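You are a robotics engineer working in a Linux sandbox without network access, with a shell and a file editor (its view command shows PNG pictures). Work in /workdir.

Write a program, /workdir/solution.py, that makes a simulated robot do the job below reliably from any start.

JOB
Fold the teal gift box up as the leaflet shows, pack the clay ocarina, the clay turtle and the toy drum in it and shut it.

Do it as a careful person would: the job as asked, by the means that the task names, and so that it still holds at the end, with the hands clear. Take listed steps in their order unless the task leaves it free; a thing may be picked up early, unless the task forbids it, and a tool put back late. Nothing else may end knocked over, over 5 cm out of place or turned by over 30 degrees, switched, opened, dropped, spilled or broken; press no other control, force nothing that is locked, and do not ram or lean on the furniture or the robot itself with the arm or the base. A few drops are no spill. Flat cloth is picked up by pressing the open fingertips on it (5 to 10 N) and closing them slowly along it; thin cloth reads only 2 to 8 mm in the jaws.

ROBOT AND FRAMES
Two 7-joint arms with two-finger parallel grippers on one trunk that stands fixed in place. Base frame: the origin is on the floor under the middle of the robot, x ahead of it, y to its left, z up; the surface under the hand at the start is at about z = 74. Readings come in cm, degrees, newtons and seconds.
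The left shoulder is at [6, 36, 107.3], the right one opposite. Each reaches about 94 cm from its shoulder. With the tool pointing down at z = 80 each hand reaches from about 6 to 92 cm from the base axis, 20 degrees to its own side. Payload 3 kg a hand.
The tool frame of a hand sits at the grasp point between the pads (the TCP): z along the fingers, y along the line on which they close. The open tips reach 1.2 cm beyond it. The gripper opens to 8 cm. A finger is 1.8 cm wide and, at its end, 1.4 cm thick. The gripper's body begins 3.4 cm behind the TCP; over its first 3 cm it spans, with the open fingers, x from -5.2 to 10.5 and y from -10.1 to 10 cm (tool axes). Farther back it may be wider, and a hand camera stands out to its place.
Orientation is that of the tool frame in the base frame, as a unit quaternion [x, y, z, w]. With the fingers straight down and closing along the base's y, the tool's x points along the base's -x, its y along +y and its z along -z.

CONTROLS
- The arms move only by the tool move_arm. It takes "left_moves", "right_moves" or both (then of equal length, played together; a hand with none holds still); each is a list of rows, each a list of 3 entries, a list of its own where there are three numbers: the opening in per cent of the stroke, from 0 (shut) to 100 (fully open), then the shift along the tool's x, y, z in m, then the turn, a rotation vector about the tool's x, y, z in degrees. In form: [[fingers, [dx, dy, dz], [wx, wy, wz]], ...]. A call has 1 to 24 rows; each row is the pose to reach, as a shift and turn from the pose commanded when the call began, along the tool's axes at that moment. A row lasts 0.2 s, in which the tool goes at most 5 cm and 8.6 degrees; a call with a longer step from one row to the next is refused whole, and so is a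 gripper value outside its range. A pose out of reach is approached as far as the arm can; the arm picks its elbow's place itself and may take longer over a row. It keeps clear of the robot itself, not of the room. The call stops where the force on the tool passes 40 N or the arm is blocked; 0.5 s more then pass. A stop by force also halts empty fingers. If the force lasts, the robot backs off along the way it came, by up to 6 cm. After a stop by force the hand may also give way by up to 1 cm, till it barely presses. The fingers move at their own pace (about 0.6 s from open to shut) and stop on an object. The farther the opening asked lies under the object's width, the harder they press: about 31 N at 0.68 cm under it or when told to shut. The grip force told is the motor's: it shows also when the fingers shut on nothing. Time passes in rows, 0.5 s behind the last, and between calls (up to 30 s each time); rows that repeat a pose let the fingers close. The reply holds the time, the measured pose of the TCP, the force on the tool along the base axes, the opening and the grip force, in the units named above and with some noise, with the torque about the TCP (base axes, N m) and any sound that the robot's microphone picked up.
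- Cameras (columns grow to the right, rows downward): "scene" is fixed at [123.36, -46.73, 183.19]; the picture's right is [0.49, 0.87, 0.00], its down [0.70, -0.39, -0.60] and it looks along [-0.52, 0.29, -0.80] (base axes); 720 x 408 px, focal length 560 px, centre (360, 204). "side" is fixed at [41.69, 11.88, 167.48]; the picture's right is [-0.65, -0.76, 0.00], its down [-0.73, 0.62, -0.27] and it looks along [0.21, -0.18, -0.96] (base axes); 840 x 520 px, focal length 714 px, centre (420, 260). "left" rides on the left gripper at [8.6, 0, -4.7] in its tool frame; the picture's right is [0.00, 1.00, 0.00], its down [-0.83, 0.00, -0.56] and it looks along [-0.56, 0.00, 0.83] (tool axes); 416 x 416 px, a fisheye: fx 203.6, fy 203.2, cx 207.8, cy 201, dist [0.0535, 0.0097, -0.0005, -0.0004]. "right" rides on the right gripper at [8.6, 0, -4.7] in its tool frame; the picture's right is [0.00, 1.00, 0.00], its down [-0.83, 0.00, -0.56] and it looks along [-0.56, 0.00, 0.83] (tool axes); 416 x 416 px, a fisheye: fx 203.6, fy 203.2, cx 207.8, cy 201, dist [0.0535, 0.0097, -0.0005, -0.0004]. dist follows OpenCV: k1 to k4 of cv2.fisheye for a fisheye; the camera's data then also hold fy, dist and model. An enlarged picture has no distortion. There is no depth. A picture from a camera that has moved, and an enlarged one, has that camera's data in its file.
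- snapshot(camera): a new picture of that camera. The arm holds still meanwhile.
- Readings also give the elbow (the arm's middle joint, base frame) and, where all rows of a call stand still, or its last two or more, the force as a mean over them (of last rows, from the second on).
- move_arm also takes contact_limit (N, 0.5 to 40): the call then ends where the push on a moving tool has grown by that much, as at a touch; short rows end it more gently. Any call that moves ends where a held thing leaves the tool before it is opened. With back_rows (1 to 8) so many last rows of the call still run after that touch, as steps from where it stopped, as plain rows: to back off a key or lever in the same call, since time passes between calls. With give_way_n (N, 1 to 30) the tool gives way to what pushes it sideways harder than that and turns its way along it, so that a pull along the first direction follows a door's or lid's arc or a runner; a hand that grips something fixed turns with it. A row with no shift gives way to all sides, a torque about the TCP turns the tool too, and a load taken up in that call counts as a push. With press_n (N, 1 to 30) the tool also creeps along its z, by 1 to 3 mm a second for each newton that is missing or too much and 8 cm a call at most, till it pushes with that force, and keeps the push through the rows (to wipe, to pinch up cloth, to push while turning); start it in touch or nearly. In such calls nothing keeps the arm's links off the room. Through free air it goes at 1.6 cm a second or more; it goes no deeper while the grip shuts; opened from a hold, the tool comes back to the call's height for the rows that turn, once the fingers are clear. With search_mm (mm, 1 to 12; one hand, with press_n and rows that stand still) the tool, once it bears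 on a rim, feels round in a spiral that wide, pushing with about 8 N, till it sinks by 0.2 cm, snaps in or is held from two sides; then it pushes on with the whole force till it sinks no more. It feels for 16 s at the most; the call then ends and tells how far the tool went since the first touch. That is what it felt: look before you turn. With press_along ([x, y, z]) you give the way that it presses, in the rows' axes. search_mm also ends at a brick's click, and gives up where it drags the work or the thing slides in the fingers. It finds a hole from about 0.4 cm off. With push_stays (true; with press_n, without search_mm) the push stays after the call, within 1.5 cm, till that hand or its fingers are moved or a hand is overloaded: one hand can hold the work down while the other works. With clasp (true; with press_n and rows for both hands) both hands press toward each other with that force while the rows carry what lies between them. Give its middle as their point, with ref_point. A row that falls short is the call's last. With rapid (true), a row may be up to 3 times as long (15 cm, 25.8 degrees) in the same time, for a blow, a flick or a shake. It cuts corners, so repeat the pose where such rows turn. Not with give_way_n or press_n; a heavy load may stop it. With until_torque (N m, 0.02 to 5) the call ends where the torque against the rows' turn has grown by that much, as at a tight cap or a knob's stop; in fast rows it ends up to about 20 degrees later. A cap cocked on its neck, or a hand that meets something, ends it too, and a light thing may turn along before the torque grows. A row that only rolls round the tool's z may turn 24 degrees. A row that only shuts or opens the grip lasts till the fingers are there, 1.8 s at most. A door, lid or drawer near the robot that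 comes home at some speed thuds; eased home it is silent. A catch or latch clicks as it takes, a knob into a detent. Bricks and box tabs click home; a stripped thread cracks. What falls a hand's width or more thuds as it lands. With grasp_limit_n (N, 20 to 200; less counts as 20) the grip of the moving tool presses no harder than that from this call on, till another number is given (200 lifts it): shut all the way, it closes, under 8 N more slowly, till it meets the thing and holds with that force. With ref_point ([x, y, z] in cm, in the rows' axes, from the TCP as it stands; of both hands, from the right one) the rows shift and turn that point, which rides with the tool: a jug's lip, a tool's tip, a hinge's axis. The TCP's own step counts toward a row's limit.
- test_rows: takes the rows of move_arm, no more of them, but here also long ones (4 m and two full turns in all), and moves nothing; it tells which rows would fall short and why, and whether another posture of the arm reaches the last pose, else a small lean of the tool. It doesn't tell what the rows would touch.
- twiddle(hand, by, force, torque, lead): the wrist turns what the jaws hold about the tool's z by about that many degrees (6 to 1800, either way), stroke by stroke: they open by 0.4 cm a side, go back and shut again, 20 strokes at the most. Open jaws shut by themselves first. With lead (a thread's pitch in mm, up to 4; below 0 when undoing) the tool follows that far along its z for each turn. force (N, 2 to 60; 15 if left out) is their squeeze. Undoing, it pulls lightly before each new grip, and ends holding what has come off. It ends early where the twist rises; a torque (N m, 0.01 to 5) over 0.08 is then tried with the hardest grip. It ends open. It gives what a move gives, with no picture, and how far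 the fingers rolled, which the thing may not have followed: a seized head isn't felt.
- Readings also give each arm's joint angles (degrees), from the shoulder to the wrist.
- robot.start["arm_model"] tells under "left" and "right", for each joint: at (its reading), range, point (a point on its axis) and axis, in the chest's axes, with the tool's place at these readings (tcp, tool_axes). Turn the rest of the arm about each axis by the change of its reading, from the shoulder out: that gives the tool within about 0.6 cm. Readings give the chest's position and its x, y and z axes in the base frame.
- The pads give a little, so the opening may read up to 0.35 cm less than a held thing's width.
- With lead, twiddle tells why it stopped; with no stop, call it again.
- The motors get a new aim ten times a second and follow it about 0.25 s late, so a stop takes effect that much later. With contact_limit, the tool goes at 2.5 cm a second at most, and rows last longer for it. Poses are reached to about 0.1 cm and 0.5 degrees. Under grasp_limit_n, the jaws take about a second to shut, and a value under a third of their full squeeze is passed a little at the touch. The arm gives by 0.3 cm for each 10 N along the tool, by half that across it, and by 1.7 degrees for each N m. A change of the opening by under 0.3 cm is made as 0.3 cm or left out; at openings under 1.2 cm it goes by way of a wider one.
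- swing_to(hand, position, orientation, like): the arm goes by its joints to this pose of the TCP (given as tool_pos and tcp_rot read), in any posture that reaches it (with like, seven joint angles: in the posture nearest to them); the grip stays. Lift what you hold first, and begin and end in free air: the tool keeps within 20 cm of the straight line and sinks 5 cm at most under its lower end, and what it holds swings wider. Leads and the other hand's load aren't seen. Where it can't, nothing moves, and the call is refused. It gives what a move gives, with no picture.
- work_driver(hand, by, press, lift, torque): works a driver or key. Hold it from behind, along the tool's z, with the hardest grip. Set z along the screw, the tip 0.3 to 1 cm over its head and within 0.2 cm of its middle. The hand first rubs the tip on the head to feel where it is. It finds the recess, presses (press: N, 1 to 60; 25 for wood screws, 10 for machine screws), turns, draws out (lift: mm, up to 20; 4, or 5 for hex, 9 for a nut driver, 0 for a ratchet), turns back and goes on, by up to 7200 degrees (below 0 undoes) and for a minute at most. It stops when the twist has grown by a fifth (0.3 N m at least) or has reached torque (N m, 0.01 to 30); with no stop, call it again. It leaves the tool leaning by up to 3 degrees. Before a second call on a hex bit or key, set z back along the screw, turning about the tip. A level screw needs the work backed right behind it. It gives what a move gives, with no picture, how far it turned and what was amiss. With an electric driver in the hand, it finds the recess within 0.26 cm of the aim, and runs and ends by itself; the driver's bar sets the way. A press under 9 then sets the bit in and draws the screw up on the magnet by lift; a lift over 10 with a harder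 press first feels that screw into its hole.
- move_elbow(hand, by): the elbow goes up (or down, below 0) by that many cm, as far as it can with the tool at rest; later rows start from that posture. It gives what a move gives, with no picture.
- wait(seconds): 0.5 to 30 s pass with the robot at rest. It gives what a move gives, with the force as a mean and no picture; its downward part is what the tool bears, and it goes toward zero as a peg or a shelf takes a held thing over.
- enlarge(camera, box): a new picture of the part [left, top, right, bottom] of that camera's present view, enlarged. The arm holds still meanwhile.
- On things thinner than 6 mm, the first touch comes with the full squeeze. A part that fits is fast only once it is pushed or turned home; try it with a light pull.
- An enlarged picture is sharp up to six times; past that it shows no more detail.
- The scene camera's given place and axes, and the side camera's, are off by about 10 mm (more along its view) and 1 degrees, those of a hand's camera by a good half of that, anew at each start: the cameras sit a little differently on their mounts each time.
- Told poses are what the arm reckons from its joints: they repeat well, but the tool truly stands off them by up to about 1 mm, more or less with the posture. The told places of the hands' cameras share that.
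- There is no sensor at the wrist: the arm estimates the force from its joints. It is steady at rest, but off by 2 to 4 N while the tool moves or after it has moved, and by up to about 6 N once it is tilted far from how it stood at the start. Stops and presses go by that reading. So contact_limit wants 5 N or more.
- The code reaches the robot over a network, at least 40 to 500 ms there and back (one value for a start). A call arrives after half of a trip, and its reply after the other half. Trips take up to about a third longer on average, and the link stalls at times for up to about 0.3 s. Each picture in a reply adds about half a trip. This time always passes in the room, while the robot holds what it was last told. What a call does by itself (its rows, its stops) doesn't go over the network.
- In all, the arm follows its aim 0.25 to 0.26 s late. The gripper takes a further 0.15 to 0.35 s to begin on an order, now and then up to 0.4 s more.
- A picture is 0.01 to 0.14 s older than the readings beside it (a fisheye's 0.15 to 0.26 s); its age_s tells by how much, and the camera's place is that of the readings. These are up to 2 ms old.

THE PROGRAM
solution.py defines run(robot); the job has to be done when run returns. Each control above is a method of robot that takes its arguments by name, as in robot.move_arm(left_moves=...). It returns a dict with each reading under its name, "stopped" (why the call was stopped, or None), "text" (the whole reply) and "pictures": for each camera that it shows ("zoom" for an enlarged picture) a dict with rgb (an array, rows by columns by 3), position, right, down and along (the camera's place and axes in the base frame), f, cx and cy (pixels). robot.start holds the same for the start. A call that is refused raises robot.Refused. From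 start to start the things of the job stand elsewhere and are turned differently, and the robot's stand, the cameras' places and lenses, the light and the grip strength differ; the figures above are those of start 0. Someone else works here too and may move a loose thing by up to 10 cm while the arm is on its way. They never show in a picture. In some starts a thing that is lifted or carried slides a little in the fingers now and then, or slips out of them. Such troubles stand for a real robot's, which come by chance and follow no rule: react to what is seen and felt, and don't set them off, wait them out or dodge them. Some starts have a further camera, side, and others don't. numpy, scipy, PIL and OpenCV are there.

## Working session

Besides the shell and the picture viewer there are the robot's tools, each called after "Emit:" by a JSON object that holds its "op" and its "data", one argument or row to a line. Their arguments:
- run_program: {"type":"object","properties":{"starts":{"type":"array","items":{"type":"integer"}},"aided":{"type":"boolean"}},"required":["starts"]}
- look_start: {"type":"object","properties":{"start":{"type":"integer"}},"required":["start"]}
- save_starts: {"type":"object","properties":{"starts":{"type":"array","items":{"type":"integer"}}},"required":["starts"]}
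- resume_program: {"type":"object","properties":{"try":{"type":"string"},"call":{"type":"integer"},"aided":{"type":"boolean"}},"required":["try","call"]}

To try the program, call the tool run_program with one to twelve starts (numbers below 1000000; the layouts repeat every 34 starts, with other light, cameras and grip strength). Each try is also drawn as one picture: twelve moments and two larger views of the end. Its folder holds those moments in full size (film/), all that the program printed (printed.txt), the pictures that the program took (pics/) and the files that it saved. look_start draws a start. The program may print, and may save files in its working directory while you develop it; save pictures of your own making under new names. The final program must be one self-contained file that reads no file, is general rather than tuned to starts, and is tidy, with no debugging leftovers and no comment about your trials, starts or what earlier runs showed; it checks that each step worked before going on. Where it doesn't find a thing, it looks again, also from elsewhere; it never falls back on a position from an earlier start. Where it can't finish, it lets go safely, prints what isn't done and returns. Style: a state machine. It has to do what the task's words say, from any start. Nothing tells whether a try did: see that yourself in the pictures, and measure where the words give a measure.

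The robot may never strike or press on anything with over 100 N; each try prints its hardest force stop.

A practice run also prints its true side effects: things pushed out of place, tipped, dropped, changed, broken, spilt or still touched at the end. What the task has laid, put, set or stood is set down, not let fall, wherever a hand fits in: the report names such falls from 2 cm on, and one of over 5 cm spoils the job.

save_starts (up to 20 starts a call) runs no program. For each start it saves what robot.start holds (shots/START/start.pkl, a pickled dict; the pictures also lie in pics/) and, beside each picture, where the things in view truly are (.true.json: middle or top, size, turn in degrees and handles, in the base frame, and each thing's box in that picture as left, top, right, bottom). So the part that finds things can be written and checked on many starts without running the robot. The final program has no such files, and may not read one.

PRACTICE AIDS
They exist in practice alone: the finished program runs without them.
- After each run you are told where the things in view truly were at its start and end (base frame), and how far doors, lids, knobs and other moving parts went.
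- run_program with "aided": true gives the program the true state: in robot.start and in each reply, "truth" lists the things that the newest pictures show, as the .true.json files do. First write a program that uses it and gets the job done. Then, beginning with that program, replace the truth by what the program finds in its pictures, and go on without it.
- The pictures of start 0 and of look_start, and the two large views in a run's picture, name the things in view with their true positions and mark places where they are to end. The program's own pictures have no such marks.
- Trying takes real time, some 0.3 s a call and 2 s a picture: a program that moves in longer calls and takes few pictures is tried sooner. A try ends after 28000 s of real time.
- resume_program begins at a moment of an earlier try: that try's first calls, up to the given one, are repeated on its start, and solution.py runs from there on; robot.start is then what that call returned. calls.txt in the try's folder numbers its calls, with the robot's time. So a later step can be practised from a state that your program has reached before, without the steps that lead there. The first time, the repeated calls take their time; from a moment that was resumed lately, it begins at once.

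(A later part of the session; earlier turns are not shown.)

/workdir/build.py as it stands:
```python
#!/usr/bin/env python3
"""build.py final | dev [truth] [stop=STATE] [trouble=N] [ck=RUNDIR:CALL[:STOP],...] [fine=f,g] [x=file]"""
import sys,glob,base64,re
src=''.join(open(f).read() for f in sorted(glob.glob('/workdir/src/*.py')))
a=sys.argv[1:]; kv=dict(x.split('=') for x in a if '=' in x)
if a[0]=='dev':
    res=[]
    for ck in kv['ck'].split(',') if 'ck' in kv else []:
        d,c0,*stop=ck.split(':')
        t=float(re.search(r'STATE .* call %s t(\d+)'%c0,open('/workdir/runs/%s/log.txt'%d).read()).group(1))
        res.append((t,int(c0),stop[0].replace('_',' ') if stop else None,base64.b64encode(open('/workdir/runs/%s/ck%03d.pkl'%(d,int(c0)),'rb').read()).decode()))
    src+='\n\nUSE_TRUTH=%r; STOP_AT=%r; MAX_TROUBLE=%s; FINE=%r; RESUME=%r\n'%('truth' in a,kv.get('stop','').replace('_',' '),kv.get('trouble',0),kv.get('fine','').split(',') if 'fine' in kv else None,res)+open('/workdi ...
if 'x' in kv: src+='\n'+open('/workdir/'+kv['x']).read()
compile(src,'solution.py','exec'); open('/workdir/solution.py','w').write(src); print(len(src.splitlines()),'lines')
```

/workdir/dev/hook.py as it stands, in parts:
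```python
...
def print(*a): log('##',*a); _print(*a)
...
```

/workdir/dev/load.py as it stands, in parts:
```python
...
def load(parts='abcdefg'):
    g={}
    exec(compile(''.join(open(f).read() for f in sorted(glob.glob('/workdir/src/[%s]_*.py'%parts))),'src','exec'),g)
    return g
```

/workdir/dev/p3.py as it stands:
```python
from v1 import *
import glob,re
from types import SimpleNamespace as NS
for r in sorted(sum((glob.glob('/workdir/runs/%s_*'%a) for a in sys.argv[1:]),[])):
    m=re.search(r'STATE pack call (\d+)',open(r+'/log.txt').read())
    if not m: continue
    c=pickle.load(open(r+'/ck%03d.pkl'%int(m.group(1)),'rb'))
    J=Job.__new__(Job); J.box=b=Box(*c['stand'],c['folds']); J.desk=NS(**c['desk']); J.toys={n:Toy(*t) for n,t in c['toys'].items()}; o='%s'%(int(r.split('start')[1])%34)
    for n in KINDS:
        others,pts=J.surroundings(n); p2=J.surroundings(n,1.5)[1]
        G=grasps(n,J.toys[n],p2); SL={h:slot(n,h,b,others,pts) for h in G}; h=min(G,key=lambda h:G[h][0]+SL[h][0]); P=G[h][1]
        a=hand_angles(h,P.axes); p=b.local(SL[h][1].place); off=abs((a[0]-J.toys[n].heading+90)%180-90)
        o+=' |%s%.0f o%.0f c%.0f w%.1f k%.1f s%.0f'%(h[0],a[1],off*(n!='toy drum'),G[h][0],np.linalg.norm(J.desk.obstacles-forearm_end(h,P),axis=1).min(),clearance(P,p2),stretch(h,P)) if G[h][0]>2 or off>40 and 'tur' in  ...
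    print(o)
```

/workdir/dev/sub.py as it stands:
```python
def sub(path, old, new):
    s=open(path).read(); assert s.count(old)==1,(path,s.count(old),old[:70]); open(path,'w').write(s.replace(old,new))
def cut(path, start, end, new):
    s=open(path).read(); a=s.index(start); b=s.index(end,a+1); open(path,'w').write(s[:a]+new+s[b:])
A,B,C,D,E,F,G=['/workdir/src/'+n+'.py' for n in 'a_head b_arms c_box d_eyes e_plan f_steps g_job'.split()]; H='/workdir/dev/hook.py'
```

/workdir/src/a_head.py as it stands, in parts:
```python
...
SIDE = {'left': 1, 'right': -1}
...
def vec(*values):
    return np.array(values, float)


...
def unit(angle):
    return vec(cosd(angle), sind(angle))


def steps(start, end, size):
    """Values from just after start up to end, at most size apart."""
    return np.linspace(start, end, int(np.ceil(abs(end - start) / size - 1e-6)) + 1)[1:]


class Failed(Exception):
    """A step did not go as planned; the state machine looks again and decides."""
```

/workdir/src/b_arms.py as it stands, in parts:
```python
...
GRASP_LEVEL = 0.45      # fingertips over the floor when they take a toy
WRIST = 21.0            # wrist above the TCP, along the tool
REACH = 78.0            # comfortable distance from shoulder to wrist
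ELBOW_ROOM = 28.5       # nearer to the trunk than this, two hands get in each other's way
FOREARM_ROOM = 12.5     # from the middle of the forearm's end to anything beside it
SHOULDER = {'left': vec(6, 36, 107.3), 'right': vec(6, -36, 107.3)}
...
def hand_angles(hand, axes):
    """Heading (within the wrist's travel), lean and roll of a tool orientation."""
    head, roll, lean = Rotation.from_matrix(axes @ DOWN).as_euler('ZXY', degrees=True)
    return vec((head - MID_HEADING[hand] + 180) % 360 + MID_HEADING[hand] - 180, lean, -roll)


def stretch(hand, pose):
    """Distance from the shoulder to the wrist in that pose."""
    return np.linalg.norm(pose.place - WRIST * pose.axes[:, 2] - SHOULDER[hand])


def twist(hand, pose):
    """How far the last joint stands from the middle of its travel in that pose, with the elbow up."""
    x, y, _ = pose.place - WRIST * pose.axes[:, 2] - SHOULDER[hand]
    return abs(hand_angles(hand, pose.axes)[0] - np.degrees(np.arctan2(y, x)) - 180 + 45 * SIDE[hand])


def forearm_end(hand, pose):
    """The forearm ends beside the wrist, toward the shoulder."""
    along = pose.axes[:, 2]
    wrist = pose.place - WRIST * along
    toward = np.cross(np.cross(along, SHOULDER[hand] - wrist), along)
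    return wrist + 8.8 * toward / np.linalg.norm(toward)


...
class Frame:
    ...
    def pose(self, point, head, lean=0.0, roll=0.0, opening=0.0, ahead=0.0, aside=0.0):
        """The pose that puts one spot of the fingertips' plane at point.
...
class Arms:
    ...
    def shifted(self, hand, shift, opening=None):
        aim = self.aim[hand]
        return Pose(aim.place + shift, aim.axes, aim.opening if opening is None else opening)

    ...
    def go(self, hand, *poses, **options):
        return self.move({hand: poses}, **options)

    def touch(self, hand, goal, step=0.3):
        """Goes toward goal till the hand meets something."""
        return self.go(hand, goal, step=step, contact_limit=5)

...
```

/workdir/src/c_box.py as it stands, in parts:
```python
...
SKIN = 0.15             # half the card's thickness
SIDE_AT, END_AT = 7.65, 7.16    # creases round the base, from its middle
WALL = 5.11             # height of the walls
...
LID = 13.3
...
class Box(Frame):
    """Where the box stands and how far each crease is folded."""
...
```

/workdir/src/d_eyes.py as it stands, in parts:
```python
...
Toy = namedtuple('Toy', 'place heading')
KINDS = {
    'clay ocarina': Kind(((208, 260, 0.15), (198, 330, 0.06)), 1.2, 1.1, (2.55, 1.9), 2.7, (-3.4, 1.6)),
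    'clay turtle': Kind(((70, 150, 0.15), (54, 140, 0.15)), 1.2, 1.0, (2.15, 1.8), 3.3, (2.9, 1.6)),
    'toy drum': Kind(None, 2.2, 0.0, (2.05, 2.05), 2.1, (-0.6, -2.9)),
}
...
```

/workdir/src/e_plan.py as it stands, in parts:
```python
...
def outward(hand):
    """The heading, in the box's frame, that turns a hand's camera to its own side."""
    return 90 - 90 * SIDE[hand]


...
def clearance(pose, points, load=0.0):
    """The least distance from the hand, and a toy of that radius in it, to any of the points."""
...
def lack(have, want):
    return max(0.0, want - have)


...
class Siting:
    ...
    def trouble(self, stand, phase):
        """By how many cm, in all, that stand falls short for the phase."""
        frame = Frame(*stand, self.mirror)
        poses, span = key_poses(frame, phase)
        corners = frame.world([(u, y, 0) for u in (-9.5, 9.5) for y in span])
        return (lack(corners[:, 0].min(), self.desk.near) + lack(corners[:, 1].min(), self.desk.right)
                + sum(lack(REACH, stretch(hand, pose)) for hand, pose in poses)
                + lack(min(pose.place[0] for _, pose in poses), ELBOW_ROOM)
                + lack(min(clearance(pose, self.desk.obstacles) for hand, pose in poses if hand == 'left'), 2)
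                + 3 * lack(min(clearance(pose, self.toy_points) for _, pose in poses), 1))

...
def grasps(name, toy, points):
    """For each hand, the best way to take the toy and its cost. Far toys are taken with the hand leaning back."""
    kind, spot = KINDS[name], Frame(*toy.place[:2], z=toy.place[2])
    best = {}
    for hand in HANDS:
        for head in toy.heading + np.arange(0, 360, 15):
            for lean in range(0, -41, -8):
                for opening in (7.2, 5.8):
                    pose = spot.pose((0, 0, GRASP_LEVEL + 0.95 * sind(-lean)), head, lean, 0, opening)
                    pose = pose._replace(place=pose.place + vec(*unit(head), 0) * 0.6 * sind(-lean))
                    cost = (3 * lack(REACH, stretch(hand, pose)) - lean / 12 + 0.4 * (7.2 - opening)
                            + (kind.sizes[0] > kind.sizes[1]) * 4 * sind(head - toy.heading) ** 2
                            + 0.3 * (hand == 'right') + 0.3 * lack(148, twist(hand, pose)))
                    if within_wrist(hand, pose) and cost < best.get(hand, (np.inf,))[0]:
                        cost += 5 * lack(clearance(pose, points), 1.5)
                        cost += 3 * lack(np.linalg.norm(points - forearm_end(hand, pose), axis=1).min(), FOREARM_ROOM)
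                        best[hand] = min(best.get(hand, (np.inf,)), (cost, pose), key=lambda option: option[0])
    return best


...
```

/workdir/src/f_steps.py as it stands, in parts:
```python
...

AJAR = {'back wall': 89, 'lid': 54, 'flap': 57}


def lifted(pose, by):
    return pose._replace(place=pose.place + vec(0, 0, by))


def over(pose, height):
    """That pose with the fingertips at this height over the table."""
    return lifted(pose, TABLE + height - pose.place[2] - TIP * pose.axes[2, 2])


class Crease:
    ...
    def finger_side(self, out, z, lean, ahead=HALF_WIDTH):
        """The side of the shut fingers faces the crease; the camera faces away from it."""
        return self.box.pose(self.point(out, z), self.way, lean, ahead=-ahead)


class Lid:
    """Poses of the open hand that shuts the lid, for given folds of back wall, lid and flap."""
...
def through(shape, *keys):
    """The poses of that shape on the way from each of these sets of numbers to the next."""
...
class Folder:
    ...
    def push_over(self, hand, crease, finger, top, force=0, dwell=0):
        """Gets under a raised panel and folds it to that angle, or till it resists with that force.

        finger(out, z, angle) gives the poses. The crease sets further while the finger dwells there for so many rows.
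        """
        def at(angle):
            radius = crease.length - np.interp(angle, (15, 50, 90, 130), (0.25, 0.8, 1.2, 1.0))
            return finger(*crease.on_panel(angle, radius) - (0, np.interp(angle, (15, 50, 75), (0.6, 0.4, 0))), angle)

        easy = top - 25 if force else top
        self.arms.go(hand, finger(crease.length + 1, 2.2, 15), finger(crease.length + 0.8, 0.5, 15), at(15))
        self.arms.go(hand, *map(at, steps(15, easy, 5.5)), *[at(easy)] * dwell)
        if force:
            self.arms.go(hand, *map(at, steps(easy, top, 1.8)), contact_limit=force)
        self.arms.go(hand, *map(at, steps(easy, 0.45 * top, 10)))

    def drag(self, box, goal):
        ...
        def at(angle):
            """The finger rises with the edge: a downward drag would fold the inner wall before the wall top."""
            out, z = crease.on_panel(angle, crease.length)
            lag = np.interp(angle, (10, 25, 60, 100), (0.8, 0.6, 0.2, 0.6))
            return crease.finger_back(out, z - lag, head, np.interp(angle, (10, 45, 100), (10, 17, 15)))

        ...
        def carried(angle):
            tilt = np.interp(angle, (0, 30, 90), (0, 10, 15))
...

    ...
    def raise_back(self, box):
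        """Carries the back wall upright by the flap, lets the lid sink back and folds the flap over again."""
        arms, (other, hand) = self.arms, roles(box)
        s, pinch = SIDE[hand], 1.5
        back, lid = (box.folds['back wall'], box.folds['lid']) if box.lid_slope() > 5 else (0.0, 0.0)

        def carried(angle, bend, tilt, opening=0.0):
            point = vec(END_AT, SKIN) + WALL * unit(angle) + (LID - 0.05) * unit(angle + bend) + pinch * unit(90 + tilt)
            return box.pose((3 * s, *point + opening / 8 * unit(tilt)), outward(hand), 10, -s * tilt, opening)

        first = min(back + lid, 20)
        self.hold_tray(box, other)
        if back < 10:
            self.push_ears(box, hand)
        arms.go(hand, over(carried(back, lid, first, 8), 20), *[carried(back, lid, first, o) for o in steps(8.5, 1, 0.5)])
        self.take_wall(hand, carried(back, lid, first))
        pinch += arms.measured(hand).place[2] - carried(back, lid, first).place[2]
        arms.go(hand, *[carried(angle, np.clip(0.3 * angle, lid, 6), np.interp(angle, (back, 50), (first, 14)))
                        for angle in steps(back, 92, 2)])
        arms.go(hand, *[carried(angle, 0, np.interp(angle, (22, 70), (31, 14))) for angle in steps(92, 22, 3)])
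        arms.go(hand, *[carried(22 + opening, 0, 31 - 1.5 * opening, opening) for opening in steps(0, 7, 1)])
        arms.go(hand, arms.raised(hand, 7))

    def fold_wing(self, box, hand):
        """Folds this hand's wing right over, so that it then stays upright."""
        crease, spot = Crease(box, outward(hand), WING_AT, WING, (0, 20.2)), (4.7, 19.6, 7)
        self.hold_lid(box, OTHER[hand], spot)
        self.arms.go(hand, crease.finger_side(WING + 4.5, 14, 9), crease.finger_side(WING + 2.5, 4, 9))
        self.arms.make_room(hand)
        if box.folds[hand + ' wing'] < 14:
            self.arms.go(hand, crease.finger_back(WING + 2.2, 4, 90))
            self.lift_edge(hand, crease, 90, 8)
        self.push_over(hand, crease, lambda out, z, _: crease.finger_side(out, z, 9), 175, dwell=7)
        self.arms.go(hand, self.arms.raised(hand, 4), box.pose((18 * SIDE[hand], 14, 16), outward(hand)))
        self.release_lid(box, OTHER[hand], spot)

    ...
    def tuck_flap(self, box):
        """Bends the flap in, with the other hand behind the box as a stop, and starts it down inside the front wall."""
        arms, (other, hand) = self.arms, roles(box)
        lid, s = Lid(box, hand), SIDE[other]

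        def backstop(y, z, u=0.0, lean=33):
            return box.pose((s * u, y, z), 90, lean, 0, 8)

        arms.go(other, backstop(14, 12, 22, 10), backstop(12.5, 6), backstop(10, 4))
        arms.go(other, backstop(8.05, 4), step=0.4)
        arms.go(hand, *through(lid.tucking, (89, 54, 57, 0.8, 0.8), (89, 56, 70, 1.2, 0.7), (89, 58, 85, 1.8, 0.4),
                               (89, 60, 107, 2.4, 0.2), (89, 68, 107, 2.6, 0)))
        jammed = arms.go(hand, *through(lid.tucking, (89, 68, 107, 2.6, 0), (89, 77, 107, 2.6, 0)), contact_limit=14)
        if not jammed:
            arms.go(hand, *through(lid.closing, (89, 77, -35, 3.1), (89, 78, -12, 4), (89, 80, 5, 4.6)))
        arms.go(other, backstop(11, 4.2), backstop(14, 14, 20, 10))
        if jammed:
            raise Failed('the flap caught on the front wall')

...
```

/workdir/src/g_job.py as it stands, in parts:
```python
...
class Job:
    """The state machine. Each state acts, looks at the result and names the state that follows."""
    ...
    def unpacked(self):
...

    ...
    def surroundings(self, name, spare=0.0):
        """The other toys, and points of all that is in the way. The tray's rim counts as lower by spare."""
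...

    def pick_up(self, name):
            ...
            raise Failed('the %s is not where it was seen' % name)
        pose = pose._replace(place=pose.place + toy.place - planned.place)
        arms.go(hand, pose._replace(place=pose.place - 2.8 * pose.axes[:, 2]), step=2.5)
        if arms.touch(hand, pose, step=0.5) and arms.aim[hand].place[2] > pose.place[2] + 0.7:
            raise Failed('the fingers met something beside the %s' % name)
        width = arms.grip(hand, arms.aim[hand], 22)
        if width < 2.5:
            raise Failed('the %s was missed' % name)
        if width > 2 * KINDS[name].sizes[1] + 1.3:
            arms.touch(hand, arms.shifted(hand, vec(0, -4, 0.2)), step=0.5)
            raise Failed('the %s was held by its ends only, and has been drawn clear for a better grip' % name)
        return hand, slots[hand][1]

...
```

```bash
cd /workdir; (cd dev; python3 p3.py 065 068 075 079 085 > /tmp/p3_old.txt 2>&1); PYTHONPATH=dev python3 - <<'EOF'
from sub import *
sub(F,'''        arms.go(hand, *through(lid.tucking, (89, 54, 57, 0.8, 0.8), (89, 56, 70, 1.2, 0.7), (89, 58, 85, 1.8, 0.4),
                               (89, 60, 107, 2.4, 0.2), (89, 68, 107, 2.6, 0)))
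        jammed = arms.go(hand, *through(lid.tucking, (89, 68, 107, 2.6, 0), (89, 77, 107, 2.6, 0)), contact_limit=14)
        if not jammed:
            arms.go(hand, *through(lid.closing, (89, 77, -35, 3.1), (89, 78, -12, 4), (89, 80, 5, 4.6)))
''','''        arms.go(hand, *through(lid.tucking, (89, 54, 57, 0.8, 0.8), (89, 56, 70, 1.2, 0.7), square))
        for flap in TUCKS:
            poised = (89, 68, flap, 2.6, 0)
            arms.go(hand, *through(lid.tucking, square, (89, 60, flap, 2.4, 0.2), poised))
            jammed = arms.go(hand, *through(lid.tucking, poised, (89, 77, flap, 2.6, 0)), contact_limit=14)
            if not jammed:
                arms.go(hand, *through(lid.closing, (89, 77, -35, 3.1), (89, 78, -12, 4), (89, 80, 5, 4.6)))
                break
''')
sub(F,"        lid, s = Lid(box, hand), SIDE[other]\n","        lid, s, square = Lid(box, hand), SIDE[other], (89, 58, 85, 1.8, 0.4)\n")
sub(F,"AJAR = {'back wall': 89, 'lid': 54, 'flap': 57}\n","AJAR = {'back wall': 89, 'lid': 54, 'flap': 57}\nTUCKS = (112, 120, 128)     # how far the flap is bent in to pass the front wall: farther each time it catches\n")
sub(F,'''        self.arms.go(hand, *map(at, steps(15, easy, 5.5)), *[at(easy)] * dwell)
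        if force:
            self.arms.go(hand, *map(at, steps(easy, top, 1.8)), contact_limit=force)
        self.arms.go(hand, *map(at, steps(easy, 0.45 * top, 10)))
''','''        self.arms.go(hand, *map(at, steps(15, easy, 5.5)))
        if force:
            self.arms.go(hand, *map(at, steps(easy, top, 1.8)), contact_limit=force)
        self.arms.go(hand, *[self.arms.aim[hand]] * dwell, *map(at, steps(easy, 0.45 * top, 10)))
''')
sub(F,"crease.finger_side(out, z, 9), 175, dwell=7)","crease.finger_side(out, z, 9), 175, 14, dwell=7)")
sub(F,'''        def carried(angle, bend, tilt, opening=0.0):
            point = vec(END_AT, SKIN) + WALL * unit(angle) + (LID - 0.05) * unit(angle + bend) + pinch * unit(90 + tilt)
            return box.pose((3 * s, *point + opening / 8 * unit(tilt)), outward(hand), 10, -s * tilt, opening)

''','''        def carried(angle, bend, tilt, opening=0.0):
            point = vec(END_AT, SKIN) + WALL * unit(angle) + (LID - 0.05) * unit(angle + bend) + pinch * unit(90 + tilt)
            return box.pose((3 * s, *point + opening / 8 * unit(tilt)), outward(hand), 10, -s * tilt, opening)

        def closing(opening):
            """The pads rise with the edge of the slanting flap, which would stick to them and be shoved."""
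            return lifted(carried(back, lid, first, opening), -min(1.0, opening ** 2 / 18))

''')
sub(F,"        arms.go(hand, over(carried(back, lid, first, 8), 20), *[carried(back, lid, first, o) for o in steps(8.5, 1, 0.5)])\n","        arms.go(hand, over(closing(8), 20), *map(closing, steps(8.5, 1, 0.5)))\n")
sub(B,"FOREARM_ROOM = 12.5 ","FOREARM_ROOM = 13.5 ")
EOF
(cd dev; python3 p3.py 065 068 075 079 085 > /tmp/p3_new.txt 2>&1); diff /tmp/p3_old.txt /tmp/p3_new.txt; wc -l /tmp/p3_new.txt
```

```text
5c5
< 27 |r |l-8 o30 c2 w13.3 k1.4 s66 |r
---
> 27 |r |r-8 o30 c2 w21.9 k1.4 s70 |r
11c11
< 5 |r0 o45 c2 w20.7 k2.3 s75 |l |l
---
> 5 |r0 o45 c2 w20.7 k2.3 s75 |l |r
14c14
< 11 |l |l-8 o60 c4 w12.8 k1.7 s69 |l0 o0 c4 w18.9 k0.7 s48
---
> 11 |l |l0 o60 c4 w14.3 k1.3 s68 |l0 o0 c4 w18.9 k0.7 s48
23,26c23,26
< 25 |l-32 o0 c3 w15.5 k1.6 s71 |l |l
< 30 |r |l |l
< 33 |l-40 o45 c6 w15.2 k1.7 s78 |r0 o0 c2 w19.6 k1.3 s78 |l
< 20 |l-40 o75 c7 w13.0 k1.7 s77 |l |l
---
> 25 |l-32 o30 c4 w18.5 k1.8 s72 |l |l
> 30 |r |r |l
> 33 |l-40 o45 c6 w15.2 k1.7 s78 |r0 o0 c2 w19.6 k1.3 s78 |r
> 20 |l-32 o75 c8 w13.8 k1.7 s79 |l |l
28c28
< 22 |l-16 o15 c3 w12.4 k5.2 s78 |l0 o30 c3 w15.5 k1.3 s64 |r-32 o0 c4 w17.4 k1.4 s69
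---
> 22 |l-24 o45 c4 w13.7 k3.4 s77 |l0 o30 c3 w15.5 k1.3 s64 |r-32 o0 c4 w17.4 k1.4 s69
34c34
< 26 |l-32 o75 c6 w13.6 k2.6 s77 |l |l
---
> 26 |l-32 o75 c6 w13.6 k2.6 s77 |l |r
39 /tmp/p3_new.txt
```

```bash
cd /workdir; PYTHONPATH=dev python3 - <<'EOF'
from sub import *
sub(E,"for lean in range(0, -41, -8):","for lean in range(0, -57, -8):")
sub(E,"""                    cost = (3 * lack(REACH, stretch(hand, pose)) - lean / 12 + 0.4 * (7.2 - opening)
""","""                    cost = (3 * lack(REACH, stretch(hand, pose)) - lean / 12 + 6 * (-lean > SLANT) + 0.4 * (7.2 - opening)
""")
sub(B,"WRIST = 21.0 ","SLANT = 44.0            # a toy that is taken at a greater slant can't be set down upright\nWRIST = 21.0 ")
sub(G,"""        if width > 2 * KINDS[name].sizes[1] + 1.3:
            arms.touch(hand, arms.shifted(hand, vec(0, -4, 0.2)), step=0.5)
""","""        if -hand_angles(hand, pose.axes)[1] > SLANT:
            arms.touch(hand, arms.shifted(hand, vec(-7, 0, 0.2)), step=0.5)
            raise Failed('the %s lay too far off, and has been drawn nearer for a better grip' % name)
        if width > 2 * KINDS[name].sizes[1] + 1.3:
            arms.touch(hand, arms.shifted(hand, vec(0, -4, 0.2)), step=0.5)
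""")
EOF
(cd dev; python3 p3.py 065 068 075 079 085 > /tmp/p3_new2.txt 2>&1); diff /tmp/p3_new.txt /tmp/p3_new2.txt; cat runs/085_start122/log.txt runs/085_start121/log.txt runs/085_start134/log.txt runs/085_start124/log.txt; cat runs/090_start122/printed.txt | head
```

```text
7c7
< 33 |l-40 o45 c6 w15.4 k1.5 s78 |r |r-40 o0 c27 w22.8 k0.8 s84
---
> 33 |l-40 o45 c6 w15.4 k1.5 s78 |r |r-56 o0 c25 w22.7 k0.9 s81
STATE wings call 211 t488
STATE pack call 332 t759
STATE wings call 216 t484
STATE wings call 247 t552
STATE back wall call 210 t520
STATE back wall call 182 t456
STATE pack call 308 t772
STATE shut call 348 t728
STATE shut call 339 t707
STATE shut call 373 t784
STATE shut call 390 t814
STATE shut call 414 t865
STATE pack call 287 t621
```

```bash
cd /workdir; ./build.py dev ck=085_start122:332:shut,085_start124:348,085_start121:247:pack,085_start134:210:wings,085_start124:287:shut trouble=4; ls -d runs/065_* runs/068_* | head -12
```

```text
1809 lines
runs/065_start38
runs/065_start40
runs/065_start50
runs/065_start57
runs/065_start61
runs/065_start63
runs/065_start67
runs/065_start68
runs/068_start69
runs/068_start71
runs/068_start73
runs/068_start75
```

Emit:
{"op": "resume_program", "data": {
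  "try": "085_start122",
  "call": 332,
  "aided": true
}}

```text
start 122: the program ran to its end; ended at 828 s after 40 calls; force stops 2, the hardest at 40 N; side effects: none; picture: runs/094_start122/film.png
truly, at the start (base frame, cm): teal gift box middle [67.9, -8.4, 74.1], turned 81.0 degrees; clay ocarina middle [89.1, 12.5, 75.1], turned 118.0 degrees; teal gift box inside top [67.7, -8.4, 74.3], turned 81.0 degrees; clay turtle middle [66.8, 12.0, 75.1], turned -58.0 degrees; toy drum middle [51.6, 13.0, 75.1], turned 153.0 degrees; leaflet middle [62.4, 29.2, 87.3], turned -4.0 degrees; teal gift box left lid wing middle [47.5, -14.5, 74.1], turned to 0.0 degrees (shut 90.0, open 0.0); teal gift box left back ear middle [56.8, -17.1, 74.1], turned to 0.0 degrees (shut 90.0, open 0.0); teal gift box lid middle [49.2, -5.6, 74.1], turned to 0.0 degrees (shut 90.0, open 0.0); teal gift box back wall middle [58.3, -7.0, 74.1], turned to -0.0 degrees (shut 90.0, open 0.0); teal gift box lid flap middle [40.5, -4.2, 74.1], turned to 0.0 degrees (shut 90.0, open 0.0); teal gift box right lid wing middle [50.2, 3.5, 74.1], turned to 0.0 degrees (shut 90.0, open 0.0); teal gift box right back ear middle [59.9, 3.1, 74.1], turned to 0.0 degrees (shut 90.0, open 0.0); teal gift box left side middle [66.3, -18.5, 74.1], turned to -0.0 degrees (shut 90.0, open 0.0); teal gift box right side middle [69.4, 1.7, 74.1], turned to -0.0 degrees (shut 90.0, open 0.0); teal gift box left front ear middle [76.0, -20.0, 74.1], turned to -0.0 degrees (shut 90.0, open 0.0)
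truly, at the end (base frame, cm): teal gift box middle [62.0, -2.1, 74.1], turned 80.0 degrees; clay ocarina middle [97.7, 11.1, 75.1], turned 114.0 degrees; teal gift box inside top [61.9, -2.0, 74.3], turned 80.0 degrees; clay turtle middle [66.8, 12.0, 75.1], turned -58.0 degrees; toy drum middle [51.6, 13.0, 75.1], turned 153.0 degrees; teal gift box left lid wing middle [44.3, -6.1, 81.7], turned to 94.3 degrees (shut 90.0, open 0.0); teal gift box right lid wing middle [46.8, 7.8, 81.7], turned to 94.1 degrees (shut 90.0, open 0.0); leaflet middle [62.4, 29.6, 87.3], turned -4.0 degrees; teal gift box lid flap middle [38.7, 2.0, 85.2], turned to 46.8 degrees (shut 90.0, open 0.0); teal gift box left back ear middle [54.4, -5.6, 76.7], turned to 89.0 degrees (shut 90.0, open 0.0); teal gift box right back ear middle [56.0, 3.8, 76.6], turned to 87.0 degrees (shut 90.0, open 0.0); teal gift box left side middle [60.7, -9.7, 76.7], turned to 89.0 degrees (shut 90.0, open 0.0); teal gift box right side middle [63.4, 5.4, 76.7], turned to 91.2 degrees (shut 90.0, open 0.0); teal gift box lid middle [44.9, 1.0, 79.9], turned to 0.1 degrees (shut 90.0, open 0.0); teal gift box back wall middle [52.8, -0.4, 75.4], turned to 29.2 degrees (shut 90.0, open 0.0); teal gift box wall top middle [68.8, -3.3, 79.3], turned to 82.7 degrees (shut 90.0, open 0.0)
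truly, parts that move: teal gift box left lid wing turns from 90 (shut) to 0 (open) degrees: 0 at the start, 0 to 170.9 on the way, 94.3 at the end; teal gift box left back ear turns from 90 (shut) to 0 (open) degrees: 0 at the start, -50.6 to 166.5 on the way, 89 at the end; teal gift box lid turns from 90 (shut) to 0 (open) degrees: 0 at the start, -0.6 to 11.1 on the way, 0.1 at the end; teal gift box back wall turns from 90 (shut) to 0 (open) degrees: -0 at the start, -1 to 87.7 on the way, 29.2 at the end; teal gift box lid flap turns from 90 (shut) to 0 (open) degrees: 0 at the start, -0.1 to 95.8 on the way, 46.8 at the end; teal gift box right lid wing turns from 90 (shut) to 0 (open) degrees: 0 at the start, 0 to 171.3 on the way, 94.1 at the end; teal gift box right back ear turns from 90 (shut) to 0 (open) degrees: 0 at the start, -49.9 to 165 on the way, 87 at the end; teal gift box left side turns from 90 (shut) to 0 (open) degrees: -0 at the start, -0 to 153.4 on the way, 89 at the end
Trouble with pack: the left hand fell short of its pose
Trouble with pack: the left hand fell short of its pose
Trouble with pack: the left hand fell short of its pose
Trouble with pack: the left hand fell short of its pose
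```

```bash
cd /workdir; cut -c1-260 runs/094_start122/log.txt | grep -v -E "views_from|rise/|resync|TOYS" | head -30
```

```text
STATE pack call 332 t759
  333 t761 stand_aside/send  R(-35.80 8.07 34.98|1 2 0|8.0) lfe=90
  334 t765 pick_up/send  L(16.91 -27.73 11.00|1 1 -2|7.2) fw=90 iw=96
  335 t766 swing left elbow [18.2, 76.7, 1.9, 37.2, -37.5, 36.0, -124.2] [18.2, 76.3, 1.8, 37.9, -37.7, 35.7, -123.9]  SHORT
  336 t768 pick_up/send  L(17.02 -27.62 8.00|2 -1 0|7.2) 
  338 t769 pick_up/send  L(17.03 -27.63 7.95|1 -1 -0|7.2)  q [18.7, 85.9, 1.8, 25.1, -35.3, 38.3, -126.8] [-2.5, -23.7, 2.3, 138.5, 0.9, 65.1, -90.7] left hand out of reach, approached as far as the arm can: row 1 (row 1: the arm is stretched; short by 1.0 cm 
## Trouble with pack: the left hand fell short of its pose
  339 t771 free/send  L(17.09 -27.62 10.84|1 0 -3|7.2) 
  340 t772 free/send  R(-35.75 8.07 38.07|1 3 0|8.0) 
  343 t778 swing left [21.1, 2.5, 2.5, 121.1, -0.1, 56.4, -75.9] [21.0, 2.5, 2.5, 121.4, -0.1, 56.1, -76.6] 
LOOK 345 (62.1 -2.1 80.0) mis 0.044 cpu 0.2 err -0.03 0.14 0.0 bw=29/29 l=-0/0 f=49/47 lw=96/94 rw=94/94
STATE pack call 345 t778
  346 t781 stand_aside/send  R(-35.84 8.01 34.99|-0 1 0|8.0) 
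  347 t784 pick_up/send  L(16.12 -26.76 20.14|1 1 -1|7.4)  q [25.3, 73.8, -11.0, 28.5, -22.4, 53.9, -120.6] [-1.1, -23.5, 1.2, 138.2, 0.2, 65.3, -90.4] left hand out of reach, approached as far as the arm can: row 9 (row 9: the arm is stretched; short by 1.4 c
## Trouble with pack: the left hand fell short of its pose
  348 t786 free/send  L(16.19 -26.72 23.31|-0 -0 0|7.4) 
  349 t787 free/send  R(-35.80 7.98 38.06|-1 2 -1|8.0) 
  351 t793 swing left [49.0, 2.8, -25.8, 121.3, 1.4, 56.2, -77.5] [12.8, 2.5, 10.8, 121.4, -0.7, 56.2, -76.1] 
LOOK 353 (62.2 -2.1 80.0) mis 0.045 cpu 0.2 err -0.02 0.17 -0.0 bw=29/29 l=0/0 f=48/47 lw=96/94 rw=94/94
STATE pack call 353 t793
  354 t797 stand_aside/send  R(-35.71 7.99 35.00|0 2 0|8.0) 
  355 t800 pick_up/send  L(16.27 -26.86 20.17|1 0 -1|7.4)  q [23.8, 74.5, -6.8, 26.7, -26.5, 54.5, -120.5] [-2.2, -23.5, 2.3, 138.3, 0.6, 65.2, -90.5] left hand out of reach, approached as far as the arm can: row 9 (row 9: the arm is stretched; short by 1.2 cm
## Trouble with pack: the left hand fell short of its pose
  356 t802 free/send  L(16.36 -26.81 23.18|1 0 -0|7.4) 
  357 t804 free/send  R(-35.80 8.00 38.02|-0 1 -1|8.0) 
  359 t809 swing left [39.9, 2.7, -16.5, 121.4, 1.2, 56.0, -77.4] [20.0, 2.5, 3.4, 121.4, 0.1, 56.1, -76.8] 
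LOOK 361 (62.2 -2.1 80.1) mis 0.044 cpu 0.2 err -0.06 0.15 0.1 bw=29/29 l=0/0 f=48/47 lw=95/94 rw=95/94
STATE pack call 361 t809
  362 t812 stand_aside/send  R(-35.88 8.05 34.96|-1 2 -0|8.0) 
  363 t816 pick_up/send  L(16.77 -27.69 10.91|1 1 -1|7.4) 
```

```bash
cd /workdir/dev; cat > p4.py <<'EOF'
from v1 import *
from types import SimpleNamespace as NS
r=sys.argv[1]
c=pickle.load(open('/workdir/runs/'+r,'rb'))
J=Job.__new__(Job); J.box=b=Box(*c['stand'],c['folds']); J.desk=NS(**c['desk']); J.toys={n:Toy(*t) for n,t in c['toys'].items()}
for n in J.unpacked():
    p2=J.surroundings(n,1.5)[1]; G=grasps(n,J.toys[n],p2); print(n,J.toys[n])
    for h,(cost,P) in G.items():
        ab=P._replace(place=P.place-9*P.axes[:,2])
        print(' ',h,'%.1f'%cost,hand_angles(h,P.axes),'stretch %.1f above %.1f over %.1f'%(stretch(h,P),stretch(h,ab),stretch(h,over(ab,20))),'twist %.0f'%twist(h,P),'clr %.1f'%clearance(P,p2),'fore %.1f'%np.linalg.norm(p2-forearm_end(h,P),axis=1).min())
EOF
python3 p4.py 094_start122/ck332.pkl;  python3 p4.py 094_start122/ck345.pkl; grep TOYS ../runs/094_start122/log.txt; grep -m2 "short by" ../runs/094_start122/log.txt | cut -c250-700
```

```text
clay ocarina Toy(place=array([97.66, 11.05, 74.  ]), heading=np.float64(117.54033610703965))
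  left 37.9 [ 12.54 -40.    -0.  ] stretch 84.3 above 78.5 over 78.2 twist 103 clr 0.0 fore 12.0
  right 55.1 [387.54 -40.    -0.  ] stretch 90.4 above 83.7 over 83.4 twist 135 clr 0.0 fore 12.6
clay turtle Toy(place=array([66.46, 12.49, 74.  ]), heading=np.float64(115.81395328595981))
  left 1.7 [85.81 -8.   -0.  ] stretch 66.7 above 66.3 over 66.8 twist 25 clr 1.6 fore 17.1
  right 1.8 [295.81   0.    -0.  ] stretch 78.2 above 77.5 over 78.0 twist 32 clr 1.3 fore 17.2
toy drum Toy(place=array([51.73, 12.97, 74.  ]), heading=np.float64(143.0009615854773))
  left 4.2 [68.  0. -0.] stretch 52.3 above 51.2 over 52.0 twist 40 clr 0.7 fore 14.2
  right 9.1 [173. -16.  -0.] stretch 71.6 above 72.3 over 72.7 twist 95 clr 0.0 fore 14.0
clay ocarina Toy(place=array([97.65, 10.94, 74.  ]), heading=np.float64(113.16467472074517))
  left 38.0 [ 23.16 -40.    -0.  ] stretch 85.9 above 81.0 over 80.6 twist 91 clr 0.1 fore 14.4
  right 54.8 [383.16 -40.    -0.  ] stretch 90.4 above 83.7 over 83.4 twist 130 clr 0.1 fore 12.5
clay turtle Toy(place=array([66.48, 12.49, 74.  ]), heading=np.float64(118.75050480204317))
  left 1.7 [88.75 -8.   -0.  ] stretch 66.8 above 66.5 over 67.0 twist 23 clr 1.6 fore 17.1
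  right 1.8 [298.75   0.    -0.  ] stretch 78.2 above 77.5 over 78.0 twist 35 clr 1.3 fore 17.3
toy drum Toy(place=array([51.73, 12.99, 74.  ]), heading=np.float64(100.62503825268095))
  left 4.4 [70.63  0.   -0.  ] stretch 52.3 above 51.2 over 52.0 twist 38 clr 0.6 fore 14.2
  right 8.1 [190.63 -16.    -0.  ] stretch 72.8 above 74.0 over 74.4 twist 79 clr 0.2 fore 14.4
TOYS tur(15.1 -1.8)e0.6 dru(13.1 12.9)e0.1 oca?(19.0 -32.7)e0.2
TOYS tur(15.1 -1.7)e0.6 dru(13.1 12.9)e0.1 oca?(19.0 -32.7)e0.2
TOYS tur(15.1 -1.7)e0.6 dru(13.0 12.9)e0.1 oca(19.1 -32.8)e0.1
TOYS tur(15.1 -1.7)e0.6 dru(13.1 12.8)e0.2 oca(19.2 -32.7)e0.0
 by 1.0 cm and 0.0 degrees)
rt by 1.4 cm and 2.0 degrees)
```

```bash
cd /workdir/dev; cat > p5.py <<'EOF'
from v1 import *
import glob,re
ims=[]
for f in ['094_start122/ck332.pkl','085_start124/ck287.pkl','085_start134/ck308.pkl','085_start135/ck312.pkl','085_start128/ck308.pkl','085_start121/ck247.pkl']:
    c=pickle.load(open('/workdir/runs/'+f,'rb')); d=c['desk']
    im=np.dstack([d['clear']*200]*3).astype(np.uint8); im=cv2.resize(im,None,fx=2,fy=2,interpolation=0)
    px=lambda p:(int((p[1]+55)*4),int((p[0]-10)*4))
    for p in d['obstacles'][:len(d['obstacles'])//5]: cv2.circle(im,px(p),1,(0,0,255),-1)
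    for n,t in c['toys'].items(): cv2.circle(im,px(t[0]),9,(255,0,0),-1)
    for x in range(20,110,10): cv2.putText(im,str(x),(0,int((x-10)*4)),0,0.35,(0,255,0))
    ims.append(im)
cv2.imwrite('/tmp/desks.png',np.vstack([np.hstack(ims[:3]),np.hstack(ims[3:])]))
EOF
python3 p5.py
```

```text
(no output)
```

View /tmp/desks.png

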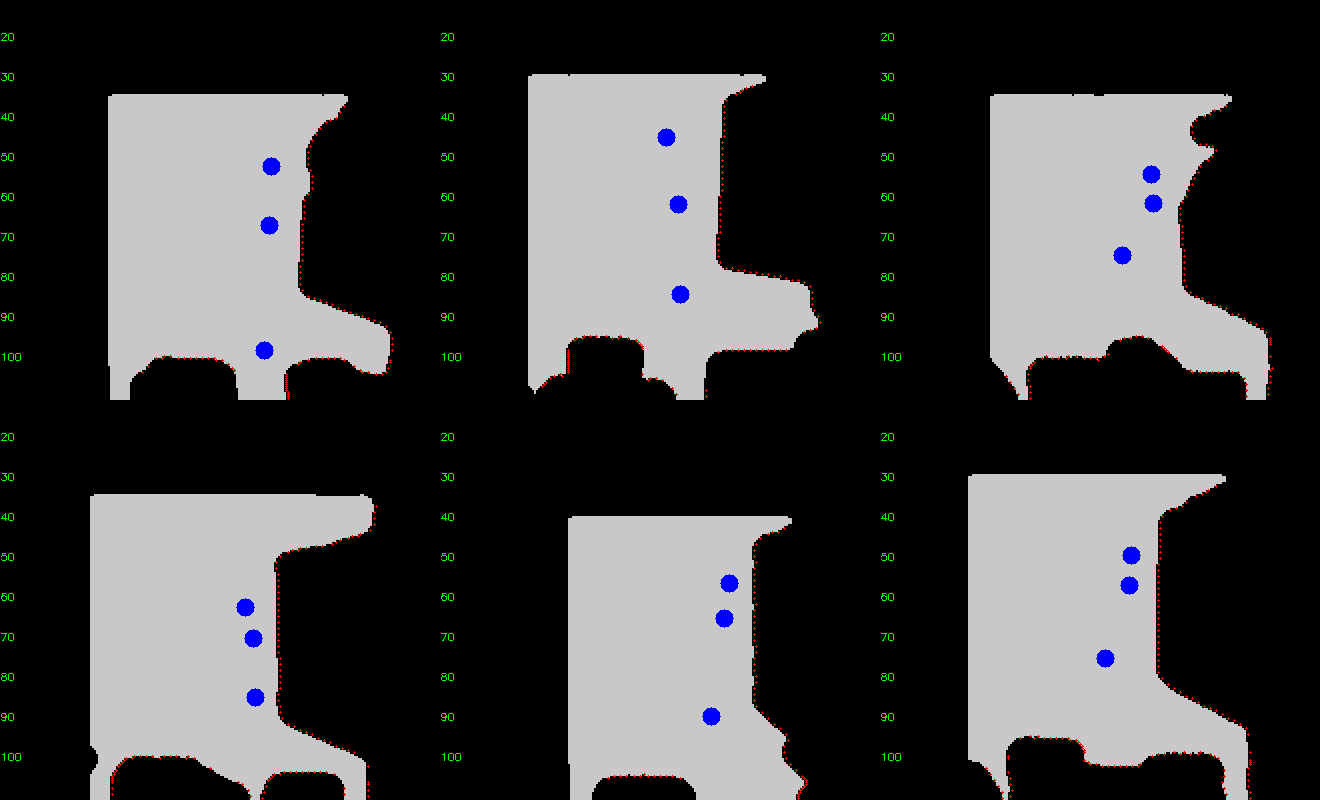

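```bash
cd /workdir; PYTHONPATH=dev python3 - <<'EOF'
from sub import *
sub(E,"for lean in range(0, -57, -8):","for lean in range(0, -41, -8):")
sub(E," + 6 * (-lean > SLANT)","")
sub(B,"SLANT = 44.0            # a toy that is taken at a greater slant can't be set down upright\n","")
sub(G,"""        if -hand_angles(hand, pose.axes)[1] > SLANT:
            arms.touch(hand, arms.shifted(hand, vec(-7, 0, 0.2)), step=0.5)
            raise Failed('the %s lay too far off, and has been drawn nearer for a better grip' % name)
""","")
EOF
ls shots | head -3; python3 - <<'EOF'
import pickle,numpy as np,glob
s=pickle.load(open(sorted(glob.glob('/workdir/shots/*/start.pkl'))[0],'rb'))
m=s['arm_model']['left']
for k in m: print(k,m[k])
EOF
```

```text
0
1
10
at [5.3, -6.35, 5.0, 125.7, 0.64, 60.59, 9.99]
range [[-164.0, 164.0], [-99.0, 99.0], [-164.0, 164.0], [6.0, 174.0], [-164.0, 164.0], [-33.0, 179.0], [-209.0, 119.0]]
point [[6.0, 36.0, 0.0], [6.0, 36.0, 0.0], [2.52, 36.32, 31.41], [10.59, 34.85, 32.32], [47.51, 28.27, 20.67], [47.51, 28.27, 20.67], [56.19, 26.75, 9.97]]
axis [[0.0, 0.0, -1.0], [0.0924, 0.9957, 0.0], [0.1101, -0.0102, -0.9939], [0.1783, 0.9839, 0.0096], [-0.8583, 0.1507, 0.4906], [0.1729, 0.9849, -0.0001], [-0.0006, 0.0002, 1.0]]
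slides [False, False, False, False, False, False, False]
tcp [56.19, 26.75, -0.03]
tool_axes [[-1.0, -0.0005, -0.0006], [-0.0005, 1.0, -0.0002], [0.0006, -0.0002, -1.0]]
```

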